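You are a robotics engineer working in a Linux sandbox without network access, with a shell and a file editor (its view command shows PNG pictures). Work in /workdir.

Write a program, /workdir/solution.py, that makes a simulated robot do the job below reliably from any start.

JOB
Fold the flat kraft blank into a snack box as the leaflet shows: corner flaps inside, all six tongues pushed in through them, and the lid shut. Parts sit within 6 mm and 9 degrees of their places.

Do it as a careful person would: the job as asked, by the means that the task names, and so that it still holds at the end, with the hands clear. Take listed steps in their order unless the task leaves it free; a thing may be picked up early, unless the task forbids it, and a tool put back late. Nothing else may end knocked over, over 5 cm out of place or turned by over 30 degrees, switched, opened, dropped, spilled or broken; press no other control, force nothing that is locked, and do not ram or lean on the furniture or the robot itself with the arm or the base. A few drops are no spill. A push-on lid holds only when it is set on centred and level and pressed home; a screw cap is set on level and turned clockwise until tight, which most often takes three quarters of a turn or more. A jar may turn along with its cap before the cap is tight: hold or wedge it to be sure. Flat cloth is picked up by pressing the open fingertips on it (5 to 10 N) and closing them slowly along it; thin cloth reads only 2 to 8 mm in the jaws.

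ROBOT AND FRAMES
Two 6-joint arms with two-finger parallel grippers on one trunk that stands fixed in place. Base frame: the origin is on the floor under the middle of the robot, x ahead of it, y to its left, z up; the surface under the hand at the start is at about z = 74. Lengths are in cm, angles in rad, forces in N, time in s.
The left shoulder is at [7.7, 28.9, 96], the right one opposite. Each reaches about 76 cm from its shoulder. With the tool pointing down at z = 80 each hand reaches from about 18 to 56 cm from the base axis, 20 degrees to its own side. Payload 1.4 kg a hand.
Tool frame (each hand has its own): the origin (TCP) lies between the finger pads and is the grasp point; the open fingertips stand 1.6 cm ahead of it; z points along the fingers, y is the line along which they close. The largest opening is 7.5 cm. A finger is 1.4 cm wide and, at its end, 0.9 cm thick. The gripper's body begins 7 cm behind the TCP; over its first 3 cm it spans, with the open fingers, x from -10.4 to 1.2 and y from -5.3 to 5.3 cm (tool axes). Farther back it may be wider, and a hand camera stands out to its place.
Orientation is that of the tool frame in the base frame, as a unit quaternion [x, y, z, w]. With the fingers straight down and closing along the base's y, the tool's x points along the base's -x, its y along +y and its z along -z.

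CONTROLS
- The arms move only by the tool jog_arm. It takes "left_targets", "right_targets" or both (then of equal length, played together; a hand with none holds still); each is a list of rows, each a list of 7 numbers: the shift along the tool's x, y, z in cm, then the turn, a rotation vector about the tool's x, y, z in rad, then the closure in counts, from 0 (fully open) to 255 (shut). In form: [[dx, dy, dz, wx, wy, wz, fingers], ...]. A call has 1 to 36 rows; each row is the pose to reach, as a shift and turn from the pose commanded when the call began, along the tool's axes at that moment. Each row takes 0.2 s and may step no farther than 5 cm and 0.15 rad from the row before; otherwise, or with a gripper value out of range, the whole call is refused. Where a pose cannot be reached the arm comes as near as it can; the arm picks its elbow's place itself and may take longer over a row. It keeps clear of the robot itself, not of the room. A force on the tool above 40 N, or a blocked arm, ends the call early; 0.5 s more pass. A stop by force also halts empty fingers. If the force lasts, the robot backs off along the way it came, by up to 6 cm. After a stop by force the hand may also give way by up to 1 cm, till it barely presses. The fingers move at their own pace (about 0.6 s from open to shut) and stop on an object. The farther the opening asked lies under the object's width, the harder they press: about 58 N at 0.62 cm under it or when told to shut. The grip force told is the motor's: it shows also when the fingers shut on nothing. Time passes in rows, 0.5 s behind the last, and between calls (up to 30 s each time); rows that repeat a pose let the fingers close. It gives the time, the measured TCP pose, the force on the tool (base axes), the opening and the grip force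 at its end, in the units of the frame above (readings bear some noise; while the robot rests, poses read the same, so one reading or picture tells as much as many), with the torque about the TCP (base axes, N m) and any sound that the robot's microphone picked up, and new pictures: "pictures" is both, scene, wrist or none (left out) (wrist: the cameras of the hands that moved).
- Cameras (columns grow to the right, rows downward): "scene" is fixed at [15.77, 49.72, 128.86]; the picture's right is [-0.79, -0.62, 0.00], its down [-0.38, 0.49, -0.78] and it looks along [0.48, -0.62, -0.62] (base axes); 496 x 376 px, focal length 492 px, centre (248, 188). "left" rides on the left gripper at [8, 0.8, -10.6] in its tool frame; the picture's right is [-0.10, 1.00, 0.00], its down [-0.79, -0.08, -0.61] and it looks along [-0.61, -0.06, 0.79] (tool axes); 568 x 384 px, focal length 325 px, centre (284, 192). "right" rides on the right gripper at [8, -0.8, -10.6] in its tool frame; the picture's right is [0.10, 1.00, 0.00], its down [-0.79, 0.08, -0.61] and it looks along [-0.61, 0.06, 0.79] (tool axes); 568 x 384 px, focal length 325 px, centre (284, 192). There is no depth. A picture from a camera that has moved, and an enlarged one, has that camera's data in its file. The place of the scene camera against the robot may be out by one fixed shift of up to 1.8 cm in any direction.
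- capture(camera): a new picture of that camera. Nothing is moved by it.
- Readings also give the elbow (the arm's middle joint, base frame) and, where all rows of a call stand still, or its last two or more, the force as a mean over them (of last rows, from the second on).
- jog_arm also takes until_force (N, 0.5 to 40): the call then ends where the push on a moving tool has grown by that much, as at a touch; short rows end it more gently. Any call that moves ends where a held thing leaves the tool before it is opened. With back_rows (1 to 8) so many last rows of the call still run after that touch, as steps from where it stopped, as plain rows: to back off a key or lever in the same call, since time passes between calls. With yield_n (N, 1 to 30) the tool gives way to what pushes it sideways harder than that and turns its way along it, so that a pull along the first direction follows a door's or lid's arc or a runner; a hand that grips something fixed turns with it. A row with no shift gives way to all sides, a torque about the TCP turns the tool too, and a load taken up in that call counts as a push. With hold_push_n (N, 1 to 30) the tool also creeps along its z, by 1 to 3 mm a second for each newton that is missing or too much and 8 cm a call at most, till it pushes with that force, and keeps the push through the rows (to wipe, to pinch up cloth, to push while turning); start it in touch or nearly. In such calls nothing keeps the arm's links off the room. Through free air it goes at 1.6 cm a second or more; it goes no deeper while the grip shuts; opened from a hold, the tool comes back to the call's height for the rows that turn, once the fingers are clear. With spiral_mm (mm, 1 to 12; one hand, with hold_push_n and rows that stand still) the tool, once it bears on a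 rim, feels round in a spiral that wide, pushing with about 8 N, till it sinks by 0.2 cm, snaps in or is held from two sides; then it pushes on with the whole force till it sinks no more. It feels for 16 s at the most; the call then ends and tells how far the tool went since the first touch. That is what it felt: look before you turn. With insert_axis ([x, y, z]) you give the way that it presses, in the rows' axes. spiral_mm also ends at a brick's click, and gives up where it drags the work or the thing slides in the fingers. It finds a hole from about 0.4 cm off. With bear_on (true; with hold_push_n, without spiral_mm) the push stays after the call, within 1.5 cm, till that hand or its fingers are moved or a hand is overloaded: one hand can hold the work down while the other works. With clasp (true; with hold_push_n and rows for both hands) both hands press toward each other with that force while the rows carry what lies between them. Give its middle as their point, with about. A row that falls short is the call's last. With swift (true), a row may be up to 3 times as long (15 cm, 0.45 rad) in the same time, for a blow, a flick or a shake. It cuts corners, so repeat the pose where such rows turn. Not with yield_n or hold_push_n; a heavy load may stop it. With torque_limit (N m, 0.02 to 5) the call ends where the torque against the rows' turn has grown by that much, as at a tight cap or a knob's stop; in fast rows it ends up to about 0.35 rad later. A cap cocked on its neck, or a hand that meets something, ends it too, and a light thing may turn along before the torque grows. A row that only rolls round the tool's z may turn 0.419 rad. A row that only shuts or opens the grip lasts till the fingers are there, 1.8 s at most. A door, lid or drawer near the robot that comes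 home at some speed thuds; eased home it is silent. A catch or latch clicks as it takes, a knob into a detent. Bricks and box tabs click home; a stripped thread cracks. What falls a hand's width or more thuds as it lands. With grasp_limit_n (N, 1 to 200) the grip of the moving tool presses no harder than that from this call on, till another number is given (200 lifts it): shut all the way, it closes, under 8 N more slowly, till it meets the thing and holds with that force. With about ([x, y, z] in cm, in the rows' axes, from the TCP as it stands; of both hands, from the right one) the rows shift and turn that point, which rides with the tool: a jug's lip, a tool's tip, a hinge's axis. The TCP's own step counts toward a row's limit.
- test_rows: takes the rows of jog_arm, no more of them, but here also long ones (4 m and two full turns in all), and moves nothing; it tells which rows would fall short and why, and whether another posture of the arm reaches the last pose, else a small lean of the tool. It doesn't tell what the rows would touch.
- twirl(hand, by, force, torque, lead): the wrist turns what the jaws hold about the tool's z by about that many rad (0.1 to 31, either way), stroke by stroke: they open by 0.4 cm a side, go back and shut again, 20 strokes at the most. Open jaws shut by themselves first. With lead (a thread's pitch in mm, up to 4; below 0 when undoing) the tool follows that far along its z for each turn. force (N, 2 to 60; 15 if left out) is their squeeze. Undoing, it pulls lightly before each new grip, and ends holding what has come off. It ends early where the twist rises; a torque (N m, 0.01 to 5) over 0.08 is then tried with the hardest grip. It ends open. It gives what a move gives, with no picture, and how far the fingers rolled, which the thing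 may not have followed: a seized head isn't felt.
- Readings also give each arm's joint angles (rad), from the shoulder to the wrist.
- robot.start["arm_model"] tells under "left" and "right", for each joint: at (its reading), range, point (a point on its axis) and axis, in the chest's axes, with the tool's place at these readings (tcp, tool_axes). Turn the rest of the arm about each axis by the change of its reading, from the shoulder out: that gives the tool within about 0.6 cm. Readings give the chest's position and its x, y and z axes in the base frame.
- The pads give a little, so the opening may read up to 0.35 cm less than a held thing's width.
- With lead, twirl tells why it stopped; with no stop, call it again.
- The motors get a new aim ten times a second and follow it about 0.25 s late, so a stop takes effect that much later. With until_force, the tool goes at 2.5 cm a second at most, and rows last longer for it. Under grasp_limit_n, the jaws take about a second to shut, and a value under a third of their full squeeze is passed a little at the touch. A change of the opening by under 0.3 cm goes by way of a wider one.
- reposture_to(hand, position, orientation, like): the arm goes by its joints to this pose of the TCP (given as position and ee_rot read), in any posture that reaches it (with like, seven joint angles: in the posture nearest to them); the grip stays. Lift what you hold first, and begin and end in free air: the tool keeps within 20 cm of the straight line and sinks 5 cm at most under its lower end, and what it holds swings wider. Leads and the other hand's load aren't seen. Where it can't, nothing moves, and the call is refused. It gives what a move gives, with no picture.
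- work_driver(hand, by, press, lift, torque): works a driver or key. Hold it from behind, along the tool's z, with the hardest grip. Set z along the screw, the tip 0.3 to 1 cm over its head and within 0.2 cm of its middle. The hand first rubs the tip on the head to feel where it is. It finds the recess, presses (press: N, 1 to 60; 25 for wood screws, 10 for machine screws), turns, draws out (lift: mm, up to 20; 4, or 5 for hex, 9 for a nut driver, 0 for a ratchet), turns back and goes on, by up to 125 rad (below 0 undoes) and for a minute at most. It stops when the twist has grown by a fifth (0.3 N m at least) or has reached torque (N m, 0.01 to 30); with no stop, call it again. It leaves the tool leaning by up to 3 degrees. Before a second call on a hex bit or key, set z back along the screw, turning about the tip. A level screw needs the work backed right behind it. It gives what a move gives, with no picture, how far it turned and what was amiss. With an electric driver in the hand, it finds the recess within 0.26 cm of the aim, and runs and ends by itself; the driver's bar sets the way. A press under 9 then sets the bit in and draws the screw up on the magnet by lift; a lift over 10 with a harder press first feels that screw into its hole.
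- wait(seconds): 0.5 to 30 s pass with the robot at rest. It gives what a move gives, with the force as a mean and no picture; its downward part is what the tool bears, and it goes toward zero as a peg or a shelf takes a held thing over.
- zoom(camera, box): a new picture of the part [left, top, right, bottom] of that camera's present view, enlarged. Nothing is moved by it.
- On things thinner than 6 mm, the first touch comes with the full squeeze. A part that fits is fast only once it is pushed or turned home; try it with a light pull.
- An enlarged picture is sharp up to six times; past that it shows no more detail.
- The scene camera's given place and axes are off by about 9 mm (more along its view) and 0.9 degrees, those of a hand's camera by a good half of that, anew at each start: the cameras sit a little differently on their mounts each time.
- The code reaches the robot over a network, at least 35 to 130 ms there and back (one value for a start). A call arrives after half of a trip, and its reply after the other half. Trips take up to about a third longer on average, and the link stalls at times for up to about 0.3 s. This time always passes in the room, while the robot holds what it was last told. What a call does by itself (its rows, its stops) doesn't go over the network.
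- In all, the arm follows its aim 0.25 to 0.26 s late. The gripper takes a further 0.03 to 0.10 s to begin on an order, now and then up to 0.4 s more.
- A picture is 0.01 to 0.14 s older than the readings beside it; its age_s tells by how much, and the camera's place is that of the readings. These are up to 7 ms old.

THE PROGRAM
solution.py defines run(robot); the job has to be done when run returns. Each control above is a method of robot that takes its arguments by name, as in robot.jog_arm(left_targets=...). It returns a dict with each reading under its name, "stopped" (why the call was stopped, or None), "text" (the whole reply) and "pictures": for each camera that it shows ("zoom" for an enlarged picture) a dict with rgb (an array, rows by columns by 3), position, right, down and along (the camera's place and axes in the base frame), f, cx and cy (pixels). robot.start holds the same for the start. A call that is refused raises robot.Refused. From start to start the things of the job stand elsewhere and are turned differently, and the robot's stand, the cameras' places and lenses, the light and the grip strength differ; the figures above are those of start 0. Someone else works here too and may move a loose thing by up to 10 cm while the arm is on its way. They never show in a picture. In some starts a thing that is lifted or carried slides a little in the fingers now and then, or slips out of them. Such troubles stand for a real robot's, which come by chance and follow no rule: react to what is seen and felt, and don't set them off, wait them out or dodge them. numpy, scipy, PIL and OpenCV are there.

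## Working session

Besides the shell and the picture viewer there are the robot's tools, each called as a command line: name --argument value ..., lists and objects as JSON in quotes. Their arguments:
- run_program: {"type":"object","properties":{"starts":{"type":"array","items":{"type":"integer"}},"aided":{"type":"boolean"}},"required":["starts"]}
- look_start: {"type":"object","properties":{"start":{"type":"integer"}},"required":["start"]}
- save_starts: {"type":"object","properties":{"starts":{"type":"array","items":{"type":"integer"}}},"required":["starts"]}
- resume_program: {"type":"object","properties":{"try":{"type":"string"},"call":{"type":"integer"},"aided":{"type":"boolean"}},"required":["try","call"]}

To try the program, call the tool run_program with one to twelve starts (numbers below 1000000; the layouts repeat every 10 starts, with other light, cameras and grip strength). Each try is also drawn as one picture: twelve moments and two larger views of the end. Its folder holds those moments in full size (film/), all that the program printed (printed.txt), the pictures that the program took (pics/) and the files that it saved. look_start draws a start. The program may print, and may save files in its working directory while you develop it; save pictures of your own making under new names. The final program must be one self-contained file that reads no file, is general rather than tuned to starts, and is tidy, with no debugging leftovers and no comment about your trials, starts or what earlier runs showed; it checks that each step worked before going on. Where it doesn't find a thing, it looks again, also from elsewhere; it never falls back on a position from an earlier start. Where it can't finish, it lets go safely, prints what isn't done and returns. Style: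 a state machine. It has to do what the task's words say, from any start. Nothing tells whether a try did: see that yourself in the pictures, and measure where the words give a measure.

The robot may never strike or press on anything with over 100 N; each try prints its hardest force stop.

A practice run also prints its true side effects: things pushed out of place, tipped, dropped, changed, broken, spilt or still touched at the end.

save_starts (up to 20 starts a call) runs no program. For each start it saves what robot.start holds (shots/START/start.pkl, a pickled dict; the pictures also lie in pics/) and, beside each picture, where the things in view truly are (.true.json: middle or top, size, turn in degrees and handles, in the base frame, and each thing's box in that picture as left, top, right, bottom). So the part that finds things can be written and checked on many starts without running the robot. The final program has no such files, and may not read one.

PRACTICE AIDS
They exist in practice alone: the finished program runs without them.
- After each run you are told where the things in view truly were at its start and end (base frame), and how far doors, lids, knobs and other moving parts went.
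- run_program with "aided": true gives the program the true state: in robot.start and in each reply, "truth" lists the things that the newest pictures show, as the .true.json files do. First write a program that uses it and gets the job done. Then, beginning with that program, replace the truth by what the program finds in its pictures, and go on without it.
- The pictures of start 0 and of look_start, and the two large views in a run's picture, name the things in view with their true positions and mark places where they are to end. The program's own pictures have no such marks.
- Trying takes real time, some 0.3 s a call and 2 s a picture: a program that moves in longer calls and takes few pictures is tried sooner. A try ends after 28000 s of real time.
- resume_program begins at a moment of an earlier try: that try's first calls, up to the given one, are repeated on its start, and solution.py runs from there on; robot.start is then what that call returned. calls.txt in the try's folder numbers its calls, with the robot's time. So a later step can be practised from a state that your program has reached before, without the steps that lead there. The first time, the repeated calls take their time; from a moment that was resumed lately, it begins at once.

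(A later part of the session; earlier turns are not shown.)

```bash
cd /workdir; sed -n 1,290p src/h_work.py
```

```text
from g_plan import *  # DEV

# ---------------------------------------------------------------- strokes

MIRROR = np.diag([1.0, -1, 1])
ONE_FINGER = 2.5  # The opening at which one finger works alone.


def held(hand, heading, dip, roll):
    """Tool axes from the left hand's heading, dip and roll in degrees; the right hand's are their mirror image."""
    R = turn(Z, heading) @ turn(Y, dip - 90) @ DOWN @ turn(Z, roll)
    return R if hand.model.side > 0 else MIRROR @ R @ MIRROR


def grid(hand, headings, dips, rolls):
    return np.array([held(hand, heading, dip, roll) for heading in headings for dip in dips for roll in rolls])


def from_the_side(hand):
    """Tool axes with which to push toward the other hand, and how much each is disliked."""
    return grid(hand, range(-90, -29, 15), (15, 25, 35), range(-120, 121, 30)), lambda R: hand.model.side * R[:, 1, 2]


def lower_finger(R):
    return -np.sign(R[2, 1])


def on_panel(name, along, inset):
    """A point of a panel: so far along its crease from the middle, and so far in from its outer edge."""
    _, point, way, (x0, x1, y0, y1) = PARTS[name]
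    length = (x1 - x0) * abs(way[0]) + (y1 - y0) * abs(way[1])
    return vec(*point) + (length - inset) * vec(*way) + along * np.abs(way[::-1])


def bearing(card, name, point, **options):
    """The station at which the fingertips bear on the outside of a panel."""
    return Touch(card, card.at(name, point, -0.05), -card.frames[name].R[:, 2], without=(name,), **options)


def carry(card, name, point, **options):
    """The station at which the jaws lie on both sides of a panel. The stroke's axes are then the panel's own."""
    return Touch(card, card.at(name, point), ride=card.frames[name].R, without=(name,), **options)


def glide(start, goal, count, lead=1.8):
    """Poses of the card from start to goal, with the shift ahead of the turn."""
    return [Pose(start.toward(goal, min(1, lead * t)).p, start.toward(goal, t).R) for t in np.linspace(0, 1, count)]


def pinch_axes(name, slants):
    """Axes, in a panel's frame, of jaws that take its outer edge, at these slants in degrees."""
    way = vec(*PARTS[name][2], 0)
    return np.array([turn(Z, slant) @ aim(-way, y=side * Z) for slant in slants for side in (1, -1)])


def slip_under(card, name, along, finger, depth=0.6):
    """Stations at which one finger comes down beside a panel's outer edge and slides under it."""
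    def station(inset, height, **options):
        x, y, _ = card.at(name, on_panel(name, along, inset))
        return Touch(card, vec(x, y, TABLE + height), Z, ONE_FINGER, finger, **options)
    edge = card.at(name, on_panel(name, along, 0))[2] - TABLE
    low = max(0.08, edge - 1.3)
    return [station(-1.3, edge + 1.5), station(-1.3, low), station(depth, low, without=(name,))]


class Lift:
    """A stroke in which the side of the shut fingers bears on a panel's edge, lifts it and lays the panel over.

    The cards are the states that it goes through. The hand dips along the crease, and leans outward by so many
    degrees at the panel's slopes of 25, 90, 150 and 180. From the slope `upright` on, the fingertips bear on its face."""

    def __init__(self, hand, cards, name, along, dip, leans, upright=45, inset=0.8):
        first, side, edge = cards[0], hand.model.side, on_panel(name, along, 0)
        self.out = first.pose.R @ (*PARTS[name][2], 0)
        crease = np.cross(Z, self.out)
        ahead = crease * np.sign(crease @ (1, -side, 0))
        heading = np.c_[ahead, np.cross(Z, ahead), Z]

        def slope(card):
            way = card.frames[name].R @ (*PARTS[name][2], 0)
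            return np.degrees(np.arctan2(way[2], way @ self.out)) if way[2] > -0.1 or way @ self.out > 0 else 180

        def axes(card):
            return turn(crease, np.interp(slope(card), (25, 90, 150, 180), leans)) @ heading @ held(hand, 0, dip, 0)

        def on_edge(card, away=0.0, up=0.0):
            corner = (TIP_HALF, -np.sign(axes(card)[:, 1] @ self.out) * TIP_THICK / 2, 0)
            return Touch(card, card.at(name, edge) + away * self.out + (up - below) * Z, lead=corner,
                         ride=axes(card), without=(name,))

        def on_face(card):
            point = on_panel(name, along, np.interp(slope(card), (90, 120), (0.8, inset)))
            return bearing(card, name, point, ride=axes(card))

        below = np.clip(first.at(name, edge)[2] - TABLE - 0.03, 0, 0.8)
        self.on_table = below < 0.8
        self.above, self.beside, self.begun = on_edge(first, 1.0, 2.5), on_edge(first, 1.0), on_edge(first, 0, 0.7)
        self.met = on_edge(first)
        self.rise = [on_edge(card) for card in cards if 16 < slope(card) <= upright - 20]
        self.over = [on_face(card) for card in cards if slope(card) > upright]
        self.stations = [self.beside, on_edge(first, -1.5), self.over[0]] + self.rise[::-3] + self.over[::-3]


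def tongue_jaws(hand, card, tongue, bend, slant):
    """For jaws at `bend` degrees to a tongue's panel: their frame at its root (x along the fingers' way,
    z toward the finger that lies on the panel's edge), their axes, and how high that edge is in the frame."""
    panel, root, way, _ = PARTS[tongue]
    way = vec(*way, 0)
    frame = card.folded(**{tongue: bend}).frames[tongue] @ Pose((*root, 0), np.c_[way, np.cross(Z, way), Z])
    strip = np.abs(on_panel(panel, 0, 0)[0] - root[0])
    return frame, aim(X, y=-hand.model.side * Z) @ turn(Y, -slant), strip * np.sin(np.radians(bend))


def finger_corner(axes, slant, depth):
    """Where, in the frame of a tongue, a slanting finger's corner lies when it is so deep in and in the middle."""
    short, long = depth * np.tan(np.radians(slant)), depth / np.tan(np.radians(slant))
    return depth * X + (min(long, 2 * TIP_HALF / np.cos(np.radians(slant)) - short) - short) / 2 * np.cross(axes[:, 1], X)


def tongue_clamp(hand, card, tongue, bend, slant=25, depth=0.7, gap=None, back=0.0):
    """The station at which the jaws hold the strip between a tongue's root and the panel's edge."""
    frame, axes, edge = tongue_jaws(hand, card, tongue, bend, slant)
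    return Touch(card, frame @ (finger_corner(axes, slant, depth) + edge / 2 * Z), gap=gap or edge + 0.1,
                 lead=(TIP_HALF, 0, back), ride=frame.R @ axes, without=(PARTS[tongue][0],))


def tongue_poke(hand, card, tongue, angle, bend=69, slant=25, depth=0.5, back=0.0):
    """The station at which the lower finger of the open hand, at `bend` to the panel, holds a tongue at an angle."""
    frame, axes, _ = tongue_jaws(hand, card, tongue, bend, slant)
    point = tongue_jaws(hand, card, tongue, angle, slant)[0] @ finger_corner(axes, slant, depth)
    return Touch(card, point, gap=OPEN, lead=(TIP_HALF, hand.model.side * OPEN / 2, back), ride=frame.R @ axes,
                 without=(PARTS[tongue][0],))


def tongue_rule(hand, card, tongue, bend, reach, slant=25, gap=3.0):
    """The station at which one finger lies on the panel's edge like a rule and reaches so far over the tongue."""
    frame, axes, edge = tongue_jaws(hand, card, tongue, bend, slant)
    return Touch(card, frame @ (reach, 0, edge - 0.15 - gap / 2), gap=gap, lead=(0, 0, -0.5), ride=frame.R @ axes,
                 without=(PARTS[tongue][0],))


# ---------------------------------------------------------------- the hands at the card

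class Work:
    """What the hands do at the card. With the lid toward the robot, the left hand has the card's right side."""

    def __init__(self, rig, card, things):
        """The card is as it is believed to be, and `seen` as it last was seen. `worked` holds the creases that may
        have changed. `waver` grows with each trouble in a row, and lets other plans than the best have their turn."""
        self.rig, self.card, self.seen, self.things = rig, card, card, things
        self.worked, self.waver = set(), 0

    def best(self, costs, scale=0.4):
        return np.argmin(costs + scale * self.waver * RANDOM.uniform(size=len(costs)))

    def hand_at(self, name):
        return self.rig.left if name[-1] == "R" else self.rig.right

    def room(self, hand, beside=None):
        """What the hand has to keep clear of, with the other hand where it is, or at some stations."""
        other = self.rig.other(hand)
        places = [(other.goal, other.gap)] if beside is None else [(other.joints_for(p), gap) for p, gap in beside]
        return Room(hand, self.things, other, places)

    def alone(self, hand):
        return [(self.parked(self.rig.other(hand)), SHUT)]

    def choose(self, hand, touches, choices, liking=lambda R: 0, beside=None, free=False):
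        """The best of some tool axes for a stroke. Where they are free and room is short, others near them are tried."""
        room = self.room(hand, beside)
        cost, worst = stroke_cost(room, touches, choices, liking)
        for spread in (0.1, 0.05) if free and worst[np.argmin(cost)] > 0 else ():
            choices = np.array([rot(RANDOM.normal(0, spread * (k > 0), 3)) @ R
                                for R in choices[np.argsort(cost)[:4]] for k in range(20)])
            cost, worst = stroke_cost(room, touches, choices, liking)
        best = self.best(cost)
        DEV.say("choose", hand, touches[0].ride @ choices[best], cost[best], worst[best])  # DEV
        if not np.isfinite(cost[best]):
            raise Trouble(f"the {hand.name} hand has no way to reach the card")
        return choices[best]

    def pick(self, hand, strokes, beside=None):
        """The best of some strokes, each given with its stations and a cost of its own."""
        room = self.room(hand, beside)
        costs = [stroke_cost(room, stations)[0][0] + cost for _, stations, cost in strokes]
        if not np.isfinite(min(costs)):
            raise Trouble(f"the {hand.name} hand has no way to reach the card")
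        DEV.say("pick", hand, strokes[np.argmin(costs)][1][0].ride, min(costs), stroke_cost(room, strokes[np.argmin(costs)][1])[1][0])  # DEV
        return strokes[self.best(costs)][0]

    def go(self, hand, pose, gap=SHUT):
        end = hand.joints_for(pose)
        if np.abs(end - hand.goal).max() > 1e-3 or gap != hand.gap:
            way = find_way(self.room(hand), hand.goal, end, max(gap, hand.gap), self.card)
            if way is None:
                raise Trouble(f"the {hand.name} hand finds no free way")
            self.rig.play({hand: hand.swing(way, gap)})

    def follow(self, hand, touches, axes=np.eye(3), step=1.0, rest=0):
        """Run through the stations, and take the card to be as at the last."""
        self.rig.move(hand, *[touch.pose(axes) for touch in touches], step=step, rest=rest)
        self.card = touches[-1].card

    def parked(self, hand):
        return Pose((33, 24 * hand.model.side, 90), held(hand, -20, 75, 0))

    def overlook(self, hand):
        return Pose((41, 10 * hand.model.side, 95), held(hand, -60, 80, 0))

    def stand_aside(self, hand):
        self.go(hand, Pose((28, 36 * hand.model.side, 97), DOWN))

    def park(self, hand):
        self.go(hand, self.parked(hand))

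    def withdraw(self, hand, distance=3.0):
        """Draw a hand back along its fingers, or, where the arm does not allow that, as nearly so as it can."""
        hand.push, back = np.zeros(3), -hand.target.R[:, 2]
        ways = [unit(back + share * aside) for share in (0, 0.4, 0.8, 1.6) for aside in (Z, X, -X)]
        ends = [hand.target.shifted(distance * way) for way in ways]
        self.rig.move(hand, next((end for end in ends if hand.model.joints_for(end) is not None), ends[0]), step=0.7)

    def pin(self, hand, cards, name, point, beside, force=12, choices=None, leaving=(), waiting=None):
        """Press on a panel that lies on the table, so that it stays there while the other hand works beside.

        That hand first goes to where it is waiting. A wrist that stands over the fingertips presses hardest."""
        touches = [Touch(card, card.at(name, point, 0.03), Z) for card in cards]
        if choices is None:
            choices = grid(hand, range(-90, 1, 15), (35, 45, 55, 65, 75), range(-120, 121, 30))
        axes = self.choose(hand, touches + list(leaving), choices,
                           lambda R: 0.04 * np.linalg.norm(R[:, :2] @ WRIST_IN_HAND, axis=1), beside, free=True)
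        if waiting:
            self.park(hand)
        self.go(self.rig.other(hand), *waiting or self.alone(hand)[0])
        self.go(hand, touches[0].pose(axes).shifted(3 * Z))
        self.follow(hand, touches[:1], axes, step=0.7)
        self.rig.press(hand, -force * Z)
        return axes

    def unpin(self, hand):
        self.rig.press(hand, 0 * Z)
        self.rig.move(hand, hand.target.backed(1.5).shifted(2 * Z))

    def look_at(self, hand, point):
        nominal = held(hand, -65, 78, 0)
        touch = Touch(self.card, point, lead=hand.model.camera_in_hand() @ (0, -6, 28))
        axes = self.choose(hand, [touch], grid(hand, range(-95, -15, 15), (62, 70, 78, 86), (-15, 0, 15)),
                           lambda R: 2 * (3 - (R * nominal).sum((1, 2))))
        self.go(hand, touch.pose(axes))

    def look_from(self, hand, eye, point):
        camera = hand.model.camera_in_hand()
        touch, way = Touch(self.card, eye, lead=camera.p), unit(point - eye)
        axes = self.choose(hand, [touch], grid(hand, range(-90, 91, 15), range(66, 99, 8), range(-60, 61, 20)),
                           lambda R: 6 * np.linalg.norm(way @ R @ camera.R - unit((0, -0.3, 1)), axis=1))
        self.go(hand, touch.pose(axes))

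    def vantages(self, hand, count):
        """Poses over the blank whose views tell most about the arm's model, the first from high above."""
        model, random, room = hand.model, np.random.default_rng(1), self.room(hand)
        eye, middle, found = model.camera_in_hand(), self.card.at("back", (0, 6)), []
        for _ in range(1500):
            R = held(hand, *random.uniform((-90, 30, -120), (20, 90, 120)))
            lead = eye @ (random.uniform(20, 30) * vec(0, -0.25, 1))
            pose = Pose(middle + random.uniform(-4, 4, 3) * (1, 1, 0) - R @ lead, R)
            q = model.joints_for(pose, 0.2) if (R @ eye.R)[2, 2] < -0.5 and pose.p[2] > TABLE + 6 else None
            if q is not None and q[2] > 0.6 and room.shortfall(q[None], pose.p[None], R[None], SHUT, np.zeros((0, 3)))[0] < -3.5:
                found.append((pose, q, model.camera_slopes(q) * CAL_SPREAD * np.repeat((10, 300), 3)[:, None]))
        known, chosen = np.eye(len(CAL_MEAN)), []
        while found and len(chosen) < count:
            gains = [np.linalg.slogdet(known + slopes.T @ slopes)[1] for _, _, slopes in found]
            chosen.append(found.pop(np.argmax(gains)))
            known += chosen[-1][2].T @ chosen[-1][2]
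        poses, q = [self.overlook(hand)], hand.goal
        while chosen:
            pose, q, _ = chosen.pop(np.argmin([np.abs(item[1] - q) @ LEVERS for item in chosen]))
            poses.append(pose)
        return poses

    def survey(self, focus, doubtful=()):
        """Look at the card with both hands, about a panel's middle, and fit its state."""
        views = []
        for hand in self.rig.hands:
            self.park(hand)
        for hand in self.rig.hands:
            self.look_at(hand, self.card.corners(focus).mean(0) + 2 * hand.model.side * Y)
            views.append(self.rig.view(hand))
        if DEV.fake: return DEV.pretend(self)  # DEV
        self.worked.update(doubtful)
        fit = recognise(self.card, views, doubtful, self.worked)
```

```bash
cd /workdir; sed -n 291,545p src/h_work.py
```

```text
        if fit.share() < 0.85:
            fit = max(fit, recognise(self.seen, views, doubtful, self.worked), key=Fit.merit)
        DEV.fitted(self, fit)  # DEV
        if fit.share() < 0.75:
            raise Trouble("the card is not to be seen")
        self.card = self.seen = fit.card

    def sight(self, hand, free=()):
        """The card as this hand sees it from where it is, which takes out what its arm's model misses there."""
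        view = self.rig.view(hand)
        if DEV.fake: return self.card  # DEV
        believed = view.pose
        view.align(self.card, 40)

        def refine(guess):
            return Fit(guess, [view], STILL, dict.fromkeys(free, 4), (0.5, 0.5, 0.5, 2, 2, 2))

        fit = mend(refine(self.card), refine, free)
        error = fit.views[0].pose @ believed.inv()
        DEV.sighted(self, hand, fit, error, free)  # DEV
        if min(fit.share(), fit.share(free or NAMES)) < 0.7 or np.linalg.norm(error @ hand.pose.p - hand.pose.p) > 1.2:
            raise Trouble("the card is not where it was")
        return fit.card.moved(error.inv() @ fit.card.pose)

    def plan_lift(self, hand, cards, name, alongs=(0,), leans=(30, 45)):
        lifts = [(Lift(hand, cards, name, along, dip, (-5, lean, lean, 0)), -0.01 * lean - 0.005 * dip)
                 for along in alongs for dip in (50, 55, 60, 70, 80) for lean in leans]
        return self.pick(hand, [(lift, lift.stations, cost) for lift, cost in lifts], self.alone(hand))

    def catch(self, hand, lift, force):
        """Bring the fingers against the panel's edge and begin to lift it. Gives how far off they met it."""
        rig = self.rig
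        for down in (3, 4, 5, 4, 5) if lift.on_table else (0,):
            self.go(hand, lift.above.pose())
            rig.move(hand, lift.beside.pose(), step=0.6)
            rig.press(hand, -down * Z)
            rig.move(hand, lift.met.pose(), step=0.4)
            rig.press(hand, -down * Z - (force + 0.35 * down) * lift.out)
            offset = hand.pose.p - hand.target.p
            DEV.note("edge", down, offset @ lift.out, offset[2])  # DEV
            if not lift.on_table:
                return np.zeros(3)
            if offset @ lift.out > -1:
                offset = np.clip(offset @ lift.out, -0.5, 0.3) * lift.out + np.clip(offset[2], -0.5, 0.5) * Z
                hand.push = 0.6 * Z - force * lift.out
                rig.move(hand, lift.begun.pose().shifted(offset), step=0.3)
                DEV.note("begun", (hand.pose.p - hand.target.p) @ lift.out, (hand.pose.p - hand.target.p)[2])  # DEV
                if (hand.pose.p - hand.target.p) @ lift.out > -1:
                    return offset
            rig.press(hand, 0 * Z)
            rig.move(hand, hand.target.shifted(2.5 * Z))
        raise Trouble("the fingers do not catch the card's edge")

    def lift(self, hand, lift, force=3.0):
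        """Make a lifting stroke, up to where the fingertips come to bear on the panel's face."""
        offset = self.catch(hand, lift, force)
        hand.push = -0.8 * force * lift.out
        self.rig.move(hand, *[touch.pose().shifted(offset) for touch in lift.rise], lift.over[0].pose(), step=0.4)
        DEV.note("risen", (hand.pose.p - hand.target.p) @ lift.out, (hand.pose.p - hand.target.p)[2])  # DEV
        hand.push = 0 * Z

    def fold(self, name, last, pin_at, flatten=None, beside=()):
        """Lay a side panel or a flap over to the last angle, so that it springs back to stand about upright."""
        hand = self.hand_at(name)
        other, before = self.rig.other(hand), self.card
        flat = before.folded(**{flatten: 0}) if flatten else before
        cards = [flat.folded(**{name: angle}) for angle in np.linspace(flat.angles[name], last, 17)]
        lift = self.plan_lift(hand, cards, name)
        self.pin(other, [flat, cards[-1]], PARTS[name][0], pin_at,
                 [(touch.pose(), touch.gap) for touch in lift.stations + list(beside)])
        self.lift(hand, lift)
        self.follow(hand, lift.over[1:], step=0.8, rest=1)
        self.rig.settle(hand)
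        DEV.truth("over", name); DEV.shot(self)  # DEV
        self.rig.call("wait", seconds=4)
        rest = 0.83 * last - 38
        self.follow(hand, [touch for touch in lift.over[::-1] if touch.card.angles[name] > rest - 15])
        self.card = before.folded(**{name: rest})
        if flatten:
            self.card = self.card.folded(**{flatten: min(before.angles[flatten], 9)})
        self.withdraw(hand)

    def crease(self, tongue, rule):
        """Bend an upright side wall's tongue in too far with the jaws, and smooth it back to its proper angle."""
        rig, hand, wall, before = self.rig, self.hand_at(tongue), PARTS[tongue][0], self.card
        entry = np.clip(before.angles[wall] - 34, 28, 42)
        self.go(hand, tongue_clamp(hand, before, tongue, entry, gap=ONE_FINGER, back=2.5).pose(), ONE_FINGER)
        rig.settle(hand)
        seen = self.sight(hand, [wall])
        pushed, upright = seen.folded(**{wall: 93}), seen.folded(**{wall: 79})
        self.follow(hand, [tongue_clamp(hand, seen, tongue, entry)], step=0.4, rest=1)
        rig.settle(hand)
        DEV.truth("entered", wall, tongue, hand=hand)  # DEV
        rig.grip(hand, SHUT, grasp_limit_n=4)
        DEV.truth("gripped", wall, tongue, hand=hand)  # DEV
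        self.follow(hand, [tongue_clamp(hand, pushed, tongue, 57)], step=0.3, rest=8)
        DEV.truth("swept", wall, tongue, hand=hand)  # DEV
        self.follow(hand, [tongue_clamp(hand, upright, tongue, 42)], step=0.3)
        DEV.truth("back", wall, tongue, hand=hand)  # DEV
        rig.move(hand, tongue_rule(hand, upright, tongue, 42, -0.3).pose(), step=0.5, gap=3.0, rest=2)
        DEV.truth("opened", wall, tongue, hand=hand)  # DEV
        self.follow(hand, [tongue_rule(hand, upright, tongue, rule, reach) for reach in (-0.3, 1.7)], step=0.4, rest=5)
        DEV.truth("ruled", wall, tongue, hand=hand)  # DEV
        rig.grip(hand, 5.0)
        self.withdraw(hand, 4.5)
        DEV.truth("left", wall, tongue, hand=hand)  # DEV
        self.card = before.folded(**{tongue: 65, wall: 76})

    def poke(self, tongue, force=3.5):
        """Push a skirt's tongue in through the flap behind it, while the other hand holds the lip."""
        rig, hand, skirt, before = self.rig, self.hand_at(tongue), PARTS[tongue][0], self.card
        holder, inward = rig.other(hand), -hand.model.side * Y
        self.go(hand, tongue_poke(hand, before.folded(**{skirt: 90}), tongue, 0, back=2.5).pose(), OPEN)
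        rig.settle(hand)
        seen = self.sight(hand, [skirt])
        upright = seen.folded(**{skirt: 90})
        first = tongue_poke(hand, seen, tongue, 0).point - tongue_poke(hand, upright, tongue, 0).point
        rig.move(hand, tongue_poke(hand, upright, tongue, 0).pose().shifted(first - 0.3 * inward), step=0.4, rest=1)
        rig.settle(hand)
        rig.press(holder, -12 * Z)
        for angle in (0, 20, 40, 55, 69):
            touch = tongue_poke(hand, upright, tongue, angle)
            share = min(1, 0.4 + angle / 30)
            hand.push = force * share * (max(0.5, np.cos(np.radians(angle))) * inward + np.sin(np.radians(angle)) * Z)
            holder.push = -12 * Z - 0.7 * (hand.push @ inward) * inward
            rig.play({hand: hand.line([touch.pose()], 0.1), holder: [(holder.goal, SHUT)]}, 2)
            DEV.note("poke", angle, hand.pose.p - hand.target.p, holder.pose.p - holder.target.p)  # DEV
        DEV.truth("poked", "lip", skirt, tongue, "lidflap" + skirt[-1], hand=hand); DEV.shot(self)  # DEV
        rig.call("wait", seconds=2)
        hand.push, holder.push = 0 * Z, -5 * Z
        rig.play({hand: hand.line([tongue_poke(hand, upright, tongue, 45).pose()], 0.1), holder: [(holder.goal, SHUT)]}, 3)
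        self.withdraw(hand)
        self.card = before.folded(**{tongue: 38})

    def gauge(self, tongue):
        """Measure a tongue from across the card, after a survey: a wall's from where the hand is, a skirt's from above."""
        hand, panel = self.rig.other(self.hand_at(tongue)), PARTS[tongue][0]
        point, options = self.card.at(tongue, TONGUES[tongue].mean(0)), {}
        if panel.startswith("skirt"):
            self.park(hand)
            hand = self.hand_at(tongue)
            self.look_from(hand, point + (-3, -6 * hand.model.side, 22), point)
            options = dict(free=(panel, "lidflap" + panel[-1], "lip"), most=75)
        view = self.rig.close_up(hand, point, 2.5)
        if DEV.fake: return  # DEV
        DEV.store(self, view, "zoom_" + tongue)  # DEV
        self.card = self.seen = self.card.folded(**{tongue: gauge_tongue(self.card, tongue, view, **options) - 1.5})
        DEV.gauged(self, tongue)  # DEV

    def pinch_stroke(self, hand, cards, name, along=0.0, depth=1.0, gap=ONE_FINGER, beside=None, slants=range(-45, 46, 15)):
        stations = [carry(card, name, on_panel(name, along, depth), gap=gap) for card in cards]
        return stations, self.choose(hand, stations, pinch_axes(name, slants), beside=beside)

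    def pinch(self, hand, stations, axes, force=8):
        """Take a panel's outer edge between the jaws and carry it through these stations."""
        self.go(hand, stations[0].pose(axes).backed(3.2), stations[0].gap)
        self.follow(hand, stations[:1], axes, 0.6)
        self.rig.grip(hand, SHUT, grasp_limit_n=force)
        self.follow(hand, stations[1:] or stations, axes, 0.8, 1)

    def let_go(self, hand):
        self.rig.grip(hand, ONE_FINGER)
        self.withdraw(hand)

    def lean_out(self, name, rest):
        """Bend an upright panel back, so that it stays at a smaller angle."""
        hand, before = self.hand_at(name), self.card
        cards = [before.folded(**{name: angle}) for angle in np.linspace(before.angles[name], rest - 13, 5)]
        self.pinch(hand, *self.pinch_stroke(hand, cards, name))
        DEV.truth("leant", name)  # DEV
        self.rig.call("wait", seconds=2)
        self.let_go(hand)
        self.card = before.folded(**{name: rest})

    def squeeze(self, force):
        """Let the hands push toward each other."""
        for hand in self.rig.hands:
            hand.push = -force * hand.model.side * Y
        self.rig.play({hand: [(hand.goal, hand.gap)] for hand in self.rig.hands}, 4)

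    def clasp(self, poses, force=3.0):
        """Take the box between both hands, by its side walls, and carry it through these poses."""
        rig, shut, ways = self.rig, self.card.folded(wallL=90, wallR=90), {}
        for side in SIDES:
            hand, wall = self.hand_at(side), "wall" + side
            stations = [bearing(shut.moved(pose), wall, on_panel(wall, 1.3, 1.3), ride=pose.R @ poses[0].R.T)
                        for pose in poses]
            axes = self.choose(hand, stations[::4], *from_the_side(hand), self.alone(hand))
            ways[hand] = [touch.pose(axes) for touch in stations]
        for hand in rig.hands:
            self.park(hand)
        for hand in rig.hands:
            self.go(hand, ways[hand][0].shifted(3 * hand.model.side * Y))
        rig.play({hand: hand.line(ways[hand][:1], 0.3) for hand in rig.hands})
        DEV.truth("clasp", "floor", "front", "wallL", "wallR", "frontflapL", "frontflapR", "backflapL", "backflapR")  # DEV
        self.squeeze(force)
        DEV.truth("squeezed", "floor", "front", "wallL", "wallR", "frontflapL", "frontflapR", "backflapL", "backflapR"); DEV.shot(self)  # DEV
        rig.play({hand: [(hand.joints_for(pose), SHUT) for pose in ways[hand]] for hand in rig.hands}, 1)
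        self.card = shut.moved(poses[-1])
        self.squeeze(0)
        rig.play({hand: hand.line([hand.target.shifted(3 * hand.model.side * Y)], 0.4) for hand in rig.hands})

    def plan_drag(self, goal):
        """The grip that slides the open card farthest toward a pose. A panel that lies low is first lifted from below."""
        rig, card, plans = self.rig, self.card, []
        for hand, name, along in ((rig.right, "wallL", 0), (rig.left, "wallR", 0), (rig.right, "front", -4),
                                  (rig.right, "front", 0), (rig.right, "front", 4)):
            room, point = self.room(hand, self.alone(hand)), on_panel(name, along, 1.0)
            low = card.angles[name] < 35
            raised = card.folded(**{name: 50}) if low else card
            if low and card.at(name, on_panel(name, along, 0))[2] < TABLE + 1:
                continue
            stations = [carry(raised.moved(pose), name, point, gap=ONE_FINGER) for pose in glide(card.pose, goal, 19)]
            choices = pinch_axes(name, (-30, -15, 0, 15, 30))
            costs = np.maximum.accumulate([stroke_cost(room, [touch], choices)[0] for touch in stations[::2]])
            for k, axes in enumerate(choices):
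                count, lying = np.sum(costs[:, k] < 1), stations[0].ride @ axes
                if count > 1:
                    under = slip_under(card, name, along, lower_finger(lying)) if low else []
                    cost = costs[count - 1, k] - count + 0.3 * abs(k // 2 - 2)
                    cost += stroke_cost(room, under, lying[None])[0][0] if low else 0
                    plans.append((cost, hand, name, point, axes, under, stations[:2 * count - 1]))
        if not any(np.isfinite(plan[0]) for plan in plans):
            raise Trouble("no hand can take hold of the card")
        DEV.note("drag", *[f"{p[1].name} {p[2]} {len(p[6])} {p[0]:.1f}" for p in sorted(plans, key=lambda plan: plan[0])[:1]])  # DEV
        return plans[self.best([plan[0] for plan in plans], 2)][1:]

    def drag(self, goal):
        """Take the open card by a panel and slide it toward a pose, as far as one grip goes."""
        rig, card = self.rig, self.card
        hand, name, point, axes, under, stations = self.plan_drag(goal)
        other, lying = rig.other(hand), stations[0].ride @ axes
        if under:
            self.pin(other, [card], "floor", (-0.2 * point[0], 3),
                     [(under[1].pose(lying), ONE_FINGER), (stations[0].pose(axes), ONE_FINGER)], 8,
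                     waiting=(under[0].pose(lying), ONE_FINGER))
            self.follow(hand, under[1:2], lying, rest=1)
            rig.settle(hand)
            self.follow(hand, under[2:] + [bearing(card.folded(**{name: angle}), name, point, gap=ONE_FINGER,
                                                   finger=lower_finger(lying)) for angle in (22, 30, 38)], lying, 0.6)
            self.follow(hand, stations[:1], axes, 0.6, 1)
            rig.grip(hand, SHUT, grasp_limit_n=25)
            self.unpin(other)
            self.park(other)
        else:
            self.park(other)
            self.pinch(hand, stations[:1], axes, 25)
        self.follow(hand, stations[1:], axes, 1.5, 1)
        DEV.shot(self)  # DEV
        self.let_go(hand)
        self.card = card.folded(**{name: 25 if under else card.angles[name]}).moved(self.card.pose)
        return name
```

```bash
cd /workdir; cat src/i_job.py src/devhook.py
```

```text
from h_work import *  # DEV

# ---------------------------------------------------------------- the job


CORNER_FLAPS = ("frontflapL", "frontflapR", "backflapL", "backflapR")
MOST_TRIES, MOST_TROUBLES = 7, 12


class Job(Work):
    """The state machine. Each state works at one part and ends with a look; the card as then seen tells the next."""

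    def __init__(self, rig):
        super().__init__(rig, Card(Pose((50, -3, TABLE + 0.03)), AS_CUT), np.zeros((0, 3)))
        self.table, self.found, self.unsure = None, False, False
        self.tries, self.troubles, self.laid = Counter(), 0, {}

    def run(self):
        """Gives what is not done, or None."""
        while True:
            state, part = self.next_state()
            if state is None:
                return None
            step = " ".join(filter(None, (state.__name__.replace("_", " "), part)))
            if self.tried(state, part) >= MOST_TRIES or self.troubles >= MOST_TROUBLES:
                return step
            DEV.state(self, state, part)  # DEV
            self.tries[state.__name__, part] += 1
            try:
                state(part)
                self.waver *= state == self.look_again
            except Trouble as trouble:
                DEV.trouble(self, trouble)  # DEV
                print(f"{step}: {trouble}")
                self.troubles, self.waver, self.unsure = self.troubles + 1, self.waver + 1, True
                self.worked.update({part} & set(PANELS))
                self.release()

    def tried(self, state, part=None):
        return self.tries[state.__name__, part]

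    def release(self):
        """Stop pushing, let go, and draw both hands back from the card."""
        for hand in self.rig.hands:
            with suppress(Trouble):
                self.rig.press(hand, 0 * Z)
        for hand in self.rig.hands:
            if np.linalg.norm(card_skin(self.card, hand.pose.p) - hand.pose.p, axis=1).min() < 2.5:
                with suppress(Trouble):
                    self.rig.grip(hand, max(hand.gap, 1.5))
                    self.withdraw(hand)
            with suppress(Trouble):
                self.rig.move(hand, hand.target.shifted(2 * Z))

    def finish(self):
        for hand in self.rig.hands:
            with suppress(Trouble):
                self.park(hand)

    # Which state comes next.

    def next_state(self):
        if self.table is None:
            return (self.calibrate if self.found else self.find), None
        if self.unsure:
            return self.look_again, None
        if self.card.upright():
            return self.next_while_upright()
        if min(self.card.angles["floor"], self.card.angles["front"]) < 75:
            return self.next_while_open()
        return self.next_while_on_back()

    def outside(self, state, part, low, high, angle=None):
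        """Whether a part's angle calls for a state. The bounds widen a little with each further try."""
        slack = 0.8 * max(self.tried(state, part) - 1, 0)
        return not low - slack <= (self.card.angles[part] if angle is None else angle) <= high + slack

    def astray(self, goal, shift, degrees):
        apart, angle = self.card.pose.gap(goal)
        return apart > shift or angle > np.radians(degrees)

    def loose_tongues(self, side):
        return [name for name in ("fronttongue" + side, "backtongue" + side)
                if self.outside(self.bend_tongues, "wall" + side, 59, 71, self.card.angles[name])]

    def next_while_open(self):
        angles = self.card.angles
        begun = any(angles[flap] > 30 for flap in CORNER_FLAPS)
        if angles["floor"] < 10 and self.astray(self.folding_place(), *((2.5, 9) if begun else (1.2, 4))):
            return self.place, None
        for flap in CORNER_FLAPS:
            if self.outside(self.set_corner_flap, flap, 77, 95):
                return self.set_corner_flap, flap
        for side in "RL":
            if self.loose_tongues(side):
                return self.bend_tongues, "wall" + side
            if self.outside(self.lean_wall, "wall" + side, 50, 67):
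                return self.lean_wall, "wall" + side
        return self.roll_up, None

    def next_while_on_back(self):
        angles = self.card.angles
        for wall in ("wallL", "wallR"):
            if angles[wall] < (70 if self.tried(self.slide_out) else 79):
                return self.shut_wall, wall
        if angles["lidtongueL"] < 20 and angles["lidtongueR"] < 20:
            if not self.tried(self.slide_out) or self.astray(self.lid_place(), 2.5, 9):
                return self.slide_out, None
            for skirt in ("skirtR", "skirtL"):
                if self.outside(self.set_skirt, skirt, 83, 90.5):
                    return self.set_skirt, skirt
            for side in "RL":
                if self.outside(self.set_lid_flap, "lidflap" + side, max(88, angles["skirt" + side] + 2), 98):
                    return self.set_lid_flap, "lidflap" + side
        for tongue in ("lidtongueR", "lidtongueL"):
            if self.outside(self.push_lid_tongue, tongue, 32, 75):
                return self.push_lid_tongue, tongue
        return self.stand_up, None

    def next_while_upright(self):
        if self.card.angles["lid"] < 84:
            return self.shut_lid, None
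        if not self.tried(self.press_lip):
            return self.press_lip, None
        return None, None

    def folding_place(self):
        """Where the box is folded: lid toward the robot, back wall on the table, room on both sides."""
        x = max(48.5, self.table.edge + 11)
        return Pose((x, max(self.lid_place().p[1], np.interp(x, (49, 52.5), (-3, 7))), TABLE + 0.03), turn(Z, 90))

    def lid_place(self):
        """Where the lid is folded: all of it on the table."""
        y = np.clip(self.table.low[:, 1].max(initial=-99) + 22.3, -3, 9)
        return Pose((max(39, self.table.edge + 3.1) + PARTS["lip"][1][1], y, TABLE + 0.03), turn(Z, 90))

    # The states.

    def find(self, _):
        """Find the blank: with the fixed camera, then with the arms out of its way, then with each hand's."""
        rig, attempt = self.rig, (self.tried(self.find) - 1) % 4
        for hand in rig.hands if attempt else ():
            self.stand_aside(hand)
        if attempt > 1:
            self.go(rig.hands[attempt - 2], self.overlook(rig.hands[attempt - 2]))
        fit = find_card(self.card, rig.view(rig.hands[attempt - 2]) if attempt > 1 else rig.scene(), 180 if attempt else 60)
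        DEV.note("found", fit.support(), fit.card.pose.p)  # DEV
        if fit.share() > 0.72 and fit.support()[0] > 200:
            self.card, self.found = fit.card, True
            self.things = leaning_board(self.card.pose.p[0] + 13)

    def calibrate(self, _):
        """Look at the blank from many sides to learn where the hands truly are, and map the table."""
        rig, self.found = self.rig, False
        calibration = Calibration(rig.hands, self.card)
        for hand in rig.hands:
            self.stand_aside(hand)
        for hand in rig.hands:
            for pose in self.vantages(hand, 10):
                with suppress(Trouble):
                    self.go(hand, pose)
                    calibration.add_sight(hand, rig.view(hand))
            self.stand_aside(hand)
            if calibration.count(hand) < 8:
                raise Trouble(f"the {hand.name} camera does not see the blank stay in its place")
        self.card = self.seen = calibration.card
        self.go(rig.left, self.overlook(rig.left))
        self.sight(rig.left)
        self.table = Table(self.card, calibration.views())
        self.things, self.unsure = self.table.things, False

    def look_again(self, _):
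        """Find out how the card lies after a trouble. If the hands' cameras failed to, the fixed one looks first."""
        if self.tried(self.look_again) > 1:
            for hand in self.rig.hands:
                self.stand_aside(hand)
            scene = self.rig.scene()
            self.card = max((find_card(card, scene, 180) for card in (self.card, self.seen)), key=Fit.merit).card
        self.survey("back", [name for name in PANELS if self.card.angles[name] != self.seen.angles[name]])
        self.unsure, self.tries["look_again", None] = False, 0

    def place(self, _):
        self.survey("back", [self.drag(self.folding_place()), "lid"])

    def set_corner_flap(self, flap):
        _, point, way, _ = PARTS[flap]
        self.set_upright(flap, 86, 152, (-2 * way[0], point[1]), "floor")

    def bend_tongues(self, wall):
        """Raise a side wall and bend its tongues in."""
        side, hand = wall[-1], self.hand_at(wall)
        tongues, other, pin_at = self.loose_tongues(side), self.rig.other(hand), (-2.5 * SIDES[side], 0)
        clamps = [tongue_clamp(hand, self.card.folded(**{wall: angle}), end + side, bend)
                  for end in ("fronttongue", "backtongue") for angle, bend in ((93, 57), (80, 26))]
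        if self.card.angles[wall] < 69:
            self.fold(wall, 138, pin_at, beside=clamps)
        else:
            self.pin(other, [self.card], "floor", pin_at, [(touch.pose(), ONE_FINGER) for touch in clamps])
        for tongue in tongues:
            miss = np.clip(65 - self.card.angles[tongue], -6, 6) if self.card.angles[tongue] > 45 else 0
            self.laid[tongue] = np.clip(self.laid.get(tongue, 35) + 0.7 * miss, 28, 44)
            self.crease(tongue, self.laid[tongue])
        self.unpin(other)
        self.survey(wall, [wall])
        for tongue in tongues:
            self.gauge(tongue)

    def lean_wall(self, wall):
        """Leave a side wall leaning outward, for the corner flaps to pass its tongues."""
        self.set_upright(wall, 60, 138, (-2.5 * SIDES[wall[-1]], 0), wall)

    def roll_up(self, _):
        """Lift the front wall and roll it over, so that the floor rises too and the box lies on its back wall."""
        rig, card = self.rig, self.card
        cards = ([card.folded(front=front) for front in np.linspace(card.angles["front"], 90, 8)]
                 + [card.folded(front=90, floor=floor) for floor in np.linspace(card.angles["floor"], 90, 7)[1:]])
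        roller, side = (rig.left, "L") if card.pose.p[1] > -1 else (rig.right, "R")
        holder, sign = rig.other(roller), roller.model.side
        lifts = [(Lift(roller, cards, "front", along, dip, (-lean, -lean / 2, 0, 0), 88, 2.5), 0.05 * lean)
                 for along, dip, lean in product((0, 2 * sign), (60, 70), (12, 16, 20, 24))]
        lift = self.pick(roller, [(lift, lift.stations, cost) for lift, cost in lifts], self.alone(roller))
        point, back = (sign, np.clip(card.pose.p[0] - self.table.edge - 0.5, 9.5, 11.3)), card.pose.R[:, 1]
        leaving = [Touch(cards[-1], card.at("back", point) + share * (6 * back + 5 * Z), Z,
                         ride=turn(card.pose.R[:, 0], 22 * share)) for share in (0.3, 0.6, 1)]
        axes = self.pin(holder, [card, cards[-1]], "back", point, [(touch.pose(), SHUT) for touch in lift.stations],
                        choices=grid(holder, range(-50, 16, 10), (35, 40, 45, 50), range(60, 121, 10)), leaving=leaving)
        self.lift(roller, lift, 2)
        for touch in lift.over:
            roller.push = -2.5 * touch.normal
            self.follow(roller, [touch], step=0.7)
        rig.press(roller, -4 * Z)
        rig.press(holder, 0 * Z)
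        self.follow(holder, leaving, axes)
        self.park(holder)
        DEV.truth("unpinned", "floor", "front", "wallL", "wallR")  # DEV
        self.push_wall(side)

    def wall_stroke(self, side, beside=None):
        wall, hand = "wall" + side, self.hand_at(side)
        stations = [bearing(self.card.folded(**{wall: angle}), wall, on_panel(wall, 0, 1.3))
                    for angle in np.linspace(self.card.angles[wall], 83, 3)]
        return stations, self.choose(hand, stations, *from_the_side(hand), beside)

    def push_wall(self, side):
        """While the other hand bears on the front wall, shut a side wall so that its tongues enter the flaps."""
        rig, hand = self.rig, self.hand_at(side)
        stations, axes = self.wall_stroke(side)
        self.go(hand, stations[0].pose(axes).shifted(2 * stations[0].normal))
        self.follow(hand, stations, axes, 0.4, 1)
        rig.press(hand, -1.5 * stations[-1].normal)
        DEV.truth("door", "floor", "front", "wall" + side, "frontflap" + side, "backflap" + side)  # DEV
        rig.press(hand, 0 * Z)
        self.withdraw(hand)
        self.unpin(rig.other(hand))
        self.survey("front", ["floor", "front", "wall" + side])

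    def shut_wall(self, wall):
        side, hand = wall[-1], self.hand_at(wall)
        stations, axes = self.wall_stroke(side, self.alone(hand))
        self.pin(self.rig.other(hand), [self.card], "front", on_panel("front", 0, 3.5),
                 [(touch.pose(axes), SHUT) for touch in stations], 5)
        self.push_wall(side)

    def slide_out(self, _):
        """Squeeze both side walls home, and slide the box away until the whole lid lies on the table."""
        self.clasp(glide(self.card.pose, self.lid_place(), 17, 1))
        self.survey("lid", ["wallL", "wallR"])

    def set_skirt(self, skirt):
        self.set_upright(skirt, 87, 148, (-2.5 * SIDES[skirt[-1]], 19), "lid")

    def set_lid_flap(self, flap):
        self.set_upright(flap, 94, 165, (-2 * SIDES[flap[-1]], 25.3), "lid")

    def set_upright(self, name, rest, last, pin_at, focus):
        """Lay a panel over to the last angle, or farther than before, or bend it back, so that it stays."""
        hand, angle, parent = self.hand_at(name), self.card.angles[name], PARTS[name][0]
        other = self.rig.other(hand)
        if angle < rest:
            self.laid[name] = min(self.laid.get(name, last) + (angle > 60) * (rest - angle) / 0.8, 174)
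            self.fold(name, self.laid[name], pin_at, parent)
        else:
            before, self.card = self.card, self.card.folded(**{parent: 0})
            stations, axes = self.pinch_stroke(hand, [self.card.folded(**{name: a}) for a in (angle, rest - 13)], name,
                                               beside=self.alone(hand))
            self.pin(other, [self.card], parent, pin_at, [(touch.pose(axes), touch.gap) for touch in stations])
            self.lean_out(name, rest)
            self.card = before.folded(**{name: rest})
        self.unpin(other)
        self.survey(focus, [name, "lip" if focus == "lid" else "front"])

    def hold_lip(self, side):
        """Take the lip with the hand of the other side and hold it upright, its flaps inside the skirts.

        A lip that lies on the table is first brought within reach by tipping the box at a skirt."""
        rig, card, hand, skirt = self.rig, self.card, self.hand_at(side), "skirt" + side
        holder, tilt = rig.other(hand), 12 * (card.angles["lip"] < 30)
        tipped = [card.moved(hinge(card.creases["floor"][0], card.pose.R[:, 0], angle) @ card.pose)
                  for angle in np.linspace(tilt, 0, 6)]
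        cards = [state.folded(lip=angle)
                 for state, angle in zip(tipped, np.linspace(min(card.angles["lip"] + 32, 90.5), 90.5, 6))]
        beside = [(tongue_poke(hand, cards[-1], "lidtongue" + side, 69).pose(), OPEN)]
        self.park(holder)
        if tilt:
            self.pinch(hand, *self.pinch_stroke(hand, tipped[::-1], skirt, -2, 1.2, 2, slants=(-45, 45)), 15)
            beside.append((hand.target, 2))
        else:
            self.park(hand)
        stations, axes = self.pinch_stroke(holder, cards, "lip", -4 * SIDES[side], 1.3, 3.5, beside)
        self.pinch(holder, stations[:1], axes, 25)
        DEV.truth("taken", "lip", "lidflapL", "lidflapR", "skirtL", "skirtR"); DEV.shot(self)  # DEV
        if tilt:
            self.let_go(hand)
        self.follow(holder, stations[1:], axes, 0.5, 1)
        rig.press(holder, -2 * Z)

    def push_lid_tongue(self, tongue):
        holder = self.rig.other(self.hand_at(tongue))
        self.hold_lip(tongue[-1])
        self.poke(tongue)
        self.rig.press(holder, 0 * Z)
        self.let_go(holder)
        self.survey("lid", ["lip"])
        if self.card.angles["lip"] < 75:
            self.card = self.seen = self.card.folded(lidtongueL=0, lidtongueR=0)
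        else:
            self.gauge(tongue)

    def stand_up(self, _):
        """Take a skirt and tip the box on its lower edge from its back onto its floor, swinging it to suit the wrist."""
        card, hand, swing = self.card, self.rig.left, 62
        edge = card.creases["floor"][0]
        end = self.lid_place() @ (1, 17.3, 0) - 5.7 * turn(Z, swing)[:, 0]
        cards = [card.moved(hinge(edge, Z, swing * t).shifted(t * (end - edge))
                            @ hinge(edge, card.pose.R[:, 0], card.angles["floor"] * t) @ card.pose)
                 for t in np.linspace(0, 1, 13)]
        cards.append(cards[-1].moved(cards[-1].pose.shifted(cards[-1].pose.R[:, 2])))
        self.park(self.rig.right)
        self.pinch(hand, *self.pinch_stroke(hand, cards, "skirtR", -1, 1.4, 2, slants=range(30, 56, 5)), 20)
        DEV.truth("stood", "lid", "lip", "skirtL", "skirtR"); DEV.shot(self, (-20, -50, 15))  # DEV
        self.rig.grip(hand, 2)
        self.rig.move(hand, hand.target.shifted(5 * self.card.pose.R[:, 2] + 1.5 * Z), step=0.7)
        self.survey("floor", ["lid"])

    def shut_lid(self, _):
        """Straddle the ridge between lid and lip, and bear it down along its arc, which also holds the box in place."""
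        rig, card = self.rig, self.card
        hand, across = rig.left, card.pose.R[:, 0]
        cards = [card.folded(lid=angle) for angle in np.linspace(card.angles["lid"], 90, 10)]
        stations = [Touch(state, state.creases["lip"][0], gap=2, lead=(0, 0, -0.9), without=("lid", "lip"),
                          ride=turn(across, np.interp(state.angles["lid"], (0, 90), (-25, 10)))) for state in cards]
        axes = self.choose(hand, stations, np.array([turn(card.pose.R[:, 2], lean) @ aim(-Z, x=way * across)
                                                     for lean in range(-40, 41, 5) for way in (1, -1)]), beside=self.alone(hand))
        self.park(rig.other(hand))
        self.go(hand, stations[0].pose(axes).backed(3), 2)
        self.follow(hand, stations[:1], axes, 0.5)
        DEV.truth("on", "lid", "lip"); DEV.shot(self, (-20, -50, 15))  # DEV
        self.follow(hand, stations[1:], axes, 0.6)
        rig.press(hand, -7 * Z)
        DEV.truth("pressed", "lid", "lip", "skirtL", "skirtR", "lidtongueL", "lidtongueR")  # DEV
        rig.press(hand, 0 * Z)
        self.withdraw(hand)
        self.survey("lid", ["lid"])

    def press_lip(self, _):
        """Press the lip against the front wall, so that the lid's tongues come free of the side walls."""
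        rig, card, hand = self.rig, self.card, self.rig.left
        stations = [bearing(card.folded(lip=angle), "lip", on_panel("lip", -2, 0.7)) for angle in (84, 90)]
        normal = stations[0].normal
        axes = self.choose(hand, stations, grid(hand, range(-135, -44, 15), range(15, 61, 10), range(-120, 121, 30)),
                           lambda R: R[:, :, 2] @ normal, self.alone(hand))
        self.pin(rig.right, [card], "lid", (-2, 18), [(touch.pose(axes), SHUT) for touch in stations])
        self.go(hand, stations[0].pose(axes).shifted(2 * normal))
        self.follow(hand, stations[:1], axes, 0.4, 1)
        for force in (2, 4.5, 1, 4.5, 0):
            rig.press(hand, -force * normal)
            rig.call("wait", seconds=1)
        self.withdraw(hand)
        self.unpin(rig.right)
        self.survey("lid", ["lid"])


def run(robot):
    job = DEV.begin(robot) if DEV.resume else None  # DEV
    job = job or DEV.begin(robot, Job(Rig(robot)))  # DEV
    if not job:  # DEV
        job = Job(Rig(robot))  # DEDENT
    undone = job.run()
    job.finish()
    print(f"Not done: {undone}, and the steps after it." if undone else "The box is folded and shut.")
    DEV.end(job)  # DEV
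"""Development-only printing and checking against the truth."""
import numpy as np, time, pickle
class D:
    aided=True; fake=False; rig=None; shots=[]; verbose=True; looks=True; off=None; t0=time.time()
    def say(s,tag,hand,R,cost,worst):
        if s.verbose or worst>0.3:
            import xp; print(f'   {tag} {hand.name[0].upper()} {xp.aer(hand.model.side,R)} {cost:.1f}/{worst:.1f}')
    def note(s,tag,*v): print('  ',tag,*[np.round(x,2) if not isinstance(x,str) else x for x in v])
    def true(s,n=None):
        r=s.rig.robot; t=r.fresh(r.n if n is None else n)
        if 'back' in t: t['floor']=t.pop('back')
        return t
    def truth(s,tag,*names,hand=None):
        if not s.looks or s.fake or not s.aided or (s.looks is not True and tag not in s.looks): return
        r=s.rig.robot; n=r.n+1; b=r.box
        for cam in ([hand.name,s.rig.other(hand).name,'scene'] if hand else ['scene','left','right']):
            s.rig.picture(cam); t=s.true(n); b=r.box
            if all(k in t for k in names): break
        print('  ',tag,*[f'{k}={t.get(k,"?")}' for k in names],f"box={b[0]['centre'][:2]} {b[0]['yaw']:.0f} t{b[0]['tilt']}" if b and b[1]>=n and not hand else '',f'gap={hand.opening} off={np.round(hand.pose.p-hand.target.p,2)}' if hand else '')
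    def shot(s,w,eye=(-45,-10,30)):
        if s.fake:
            import viz; s.shots.append(viz.render(w.card,[(h.pose,h.gap) for h in w.rig.hands],eye,at=w.card.corners('back').mean(0)+[3,0,5]))
    def fitted(s,w,fit):
        import devkit; from a_geom import rotvec
        r=w.rig.robot; t=s.true(r.n-4); c=fit.card; F=c.frames['floor']
        show=[f"{n}={a:.0f}"+(f"({t[n]:.0f})" if n in t and abs(t[n]-a)>1.5 else '' if n in t else '?') for n,a in c.angles.items() if abs(a-w.card.angles[n])>2 or abs(t.get(n,a)-a)>2.5]
        print(f'  SEEN {r.n} t={time.time()-s.t0:.0f}',fit.support(),np.round(c.pose.p[:2],1),'%.1f'%np.degrees(np.arctan2(F.R[1,0],F.R[0,0])),*show)
        devkit.save(f'seen_{r.n}.png',np.hstack([devkit.draw(v,c,1.2) for v in fit.views]))
        for v in fit.views: v.fields={}
        pickle.dump((w.card,[(v.rgb,v.f,v.centre,v.prior) for v in fit.views],t),open(f'seen_{r.n}.pkl','wb'))
    def sighted(s,w,hand,fit,error,free):
        import devkit
        print('   sight',fit.support(),np.round(error@hand.pose.p-hand.pose.p,2),*[round(fit.card.angles[n],1) for n in free])
        devkit.save(f'sight_{w.rig.robot.n}.png',devkit.draw(fit.views[0],fit.card,1.5))
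    def table(s,t,wood,deep,pale,slope):
        import cv2
        im=np.zeros(wood.shape+(3,),'u1'); im[wood]=(150,110,60); im[deep]=(255,220,0); im[pale]=(200,200,255)
        im=cv2.resize(im[::-1,::-1],None,fx=2.4,fy=2.4,interpolation=0); uv=lambda x,y:(int((43.75-y)*4.8),int((81.75-x)*4.8))
        cv2.line(im,uv(t.edge,44),uv(t.edge,-44),(255,0,0)); cv2.line(im,uv(20,t.end),uv(90,t.end),(255,0,0)); cv2.line(im,uv(t.foot+44*slope,44),uv(t.foot-44*slope,-44),(255,0,0))
        for p in t.low: cv2.circle(im,uv(*p[:2]),1,(0,120,0),-1)
        s.map=im; cv2.imwrite('map.png',im[...,::-1])
        print(f'  TABLE edge {t.edge} end {t.end} foot {t.foot:.1f} slope {slope:.2f} low {len(t.low)} ymax {t.low[:,1].max(initial=-99)}')
    resume=None; stop=None; patch=None; cpu0=0
    def begin(s,robot,job=None):
        import devkit,sys,os
        sys.stdout=open('log.txt','w',buffering=1); s.t0=time.time()
        if s.resume:
            job=pickle.load(open('/workdir/runs/%s/snap_%d.pkl'%s.resume,'rb')); job.__dict__.setdefault('worked',set()); job.__dict__.setdefault('waver',0); job.rig.robot=devkit.Proxy(robot,s.resume[1])
            if s.patch: s.patch(job)
        else: job.rig.robot=devkit.Proxy(robot)
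        s.rig=job.rig; s.aided='truth' in robot.start
        return job
    def state(s,w,state,part):
        n=getattr(w.rig.robot,'n',0)
        if not s.fake: pickle.dump(w,open(f'snap_{n}.pkl','wb'))
        print(f'STATE {n} {state.__name__} {part or ""} t={time.time()-s.t0:.0f} cpu={time.process_time():.0f}')
        if s.stop and s.stop(w,state.__name__,part): raise StopIteration
    def trouble(s,w,e):
        import traceback
        print('TROUBLE',getattr(w.rig.robot,'n',0),str(e)[:200].replace('\n',' '),'<',' '.join(f.name for f in traceback.extract_tb(e.__traceback__)[1:]))
        if s.fake: raise StopIteration
    def pretend(s,w):
        a=w.card.angles
        w.card=w.card.folded(**{k:v for k,v in dict(skirtL=87,skirtR=87,lidflapL=94,lidflapR=94,frontflapL=86,frontflapR=86,backflapL=86,backflapR=86).items() if a[k]>60})
        w.seen=w.card
    def gauged(s,w,tongue):
        print('   GAUGE',tongue,w.card.angles[tongue],s.true(w.rig.robot.n-12).get(tongue,'?'))
    def end(s,w):
        if s.fake: return
        r=w.rig.robot; pickle.dump(w,open(f'snap_{r.n}.pkl','wb')); n=r.n
        print(f'END {n} t={time.time()-s.t0:.0f} cpu={time.process_time():.0f}')
        if not s.aided: return
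        import i_job as J
        w.rig.picture('scene')
        if w.card.upright():
            for h in w.rig.hands:
                for hd,dip,roll in ((-90,55,0),(-20,55,0),(-60,78,0)):
                    if all(k in s.true(n) for k in J.NAMES[1:]): break
                    try:
                        w.go(h,J.Touch(w.card,w.card.corners('lid').mean(0)-3*J.Z,lead=h.model.camera_in_hand()@(0,-6,28)).pose(J.held(h,hd,dip,roll))); w.rig.picture(h.name)
                    except J.Trouble: pass
                w.park(h)
        t=s.true(n); old=s.true(0); want=lambda k:36 if 'lidtongue' in k else 65 if 'tongue' in k else 90
        bad=[k for k in J.NAMES[1:] if abs(old.get(k,0)-want(k))>9]
        print('FINAL','OK' if not bad else 'BAD '+','.join(bad),*[f"{k}={old.get(k,0):.0f}{'' if k in t else '?'}" for k in J.NAMES[1:]],r.box and (r.box[0]['centre'],r.box[0]['yaw'],r.box[0]['tilt']))
    def store(s,w,view,tag):
        if s.fake: return
        r=w.rig.robot
        pickle.dump((w.card,[(view.rgb,view.f,view.centre,view.prior)],s.true(r.n-8)),open(f'{tag}_{r.n}.pkl','wb'))
DEV=D()
```

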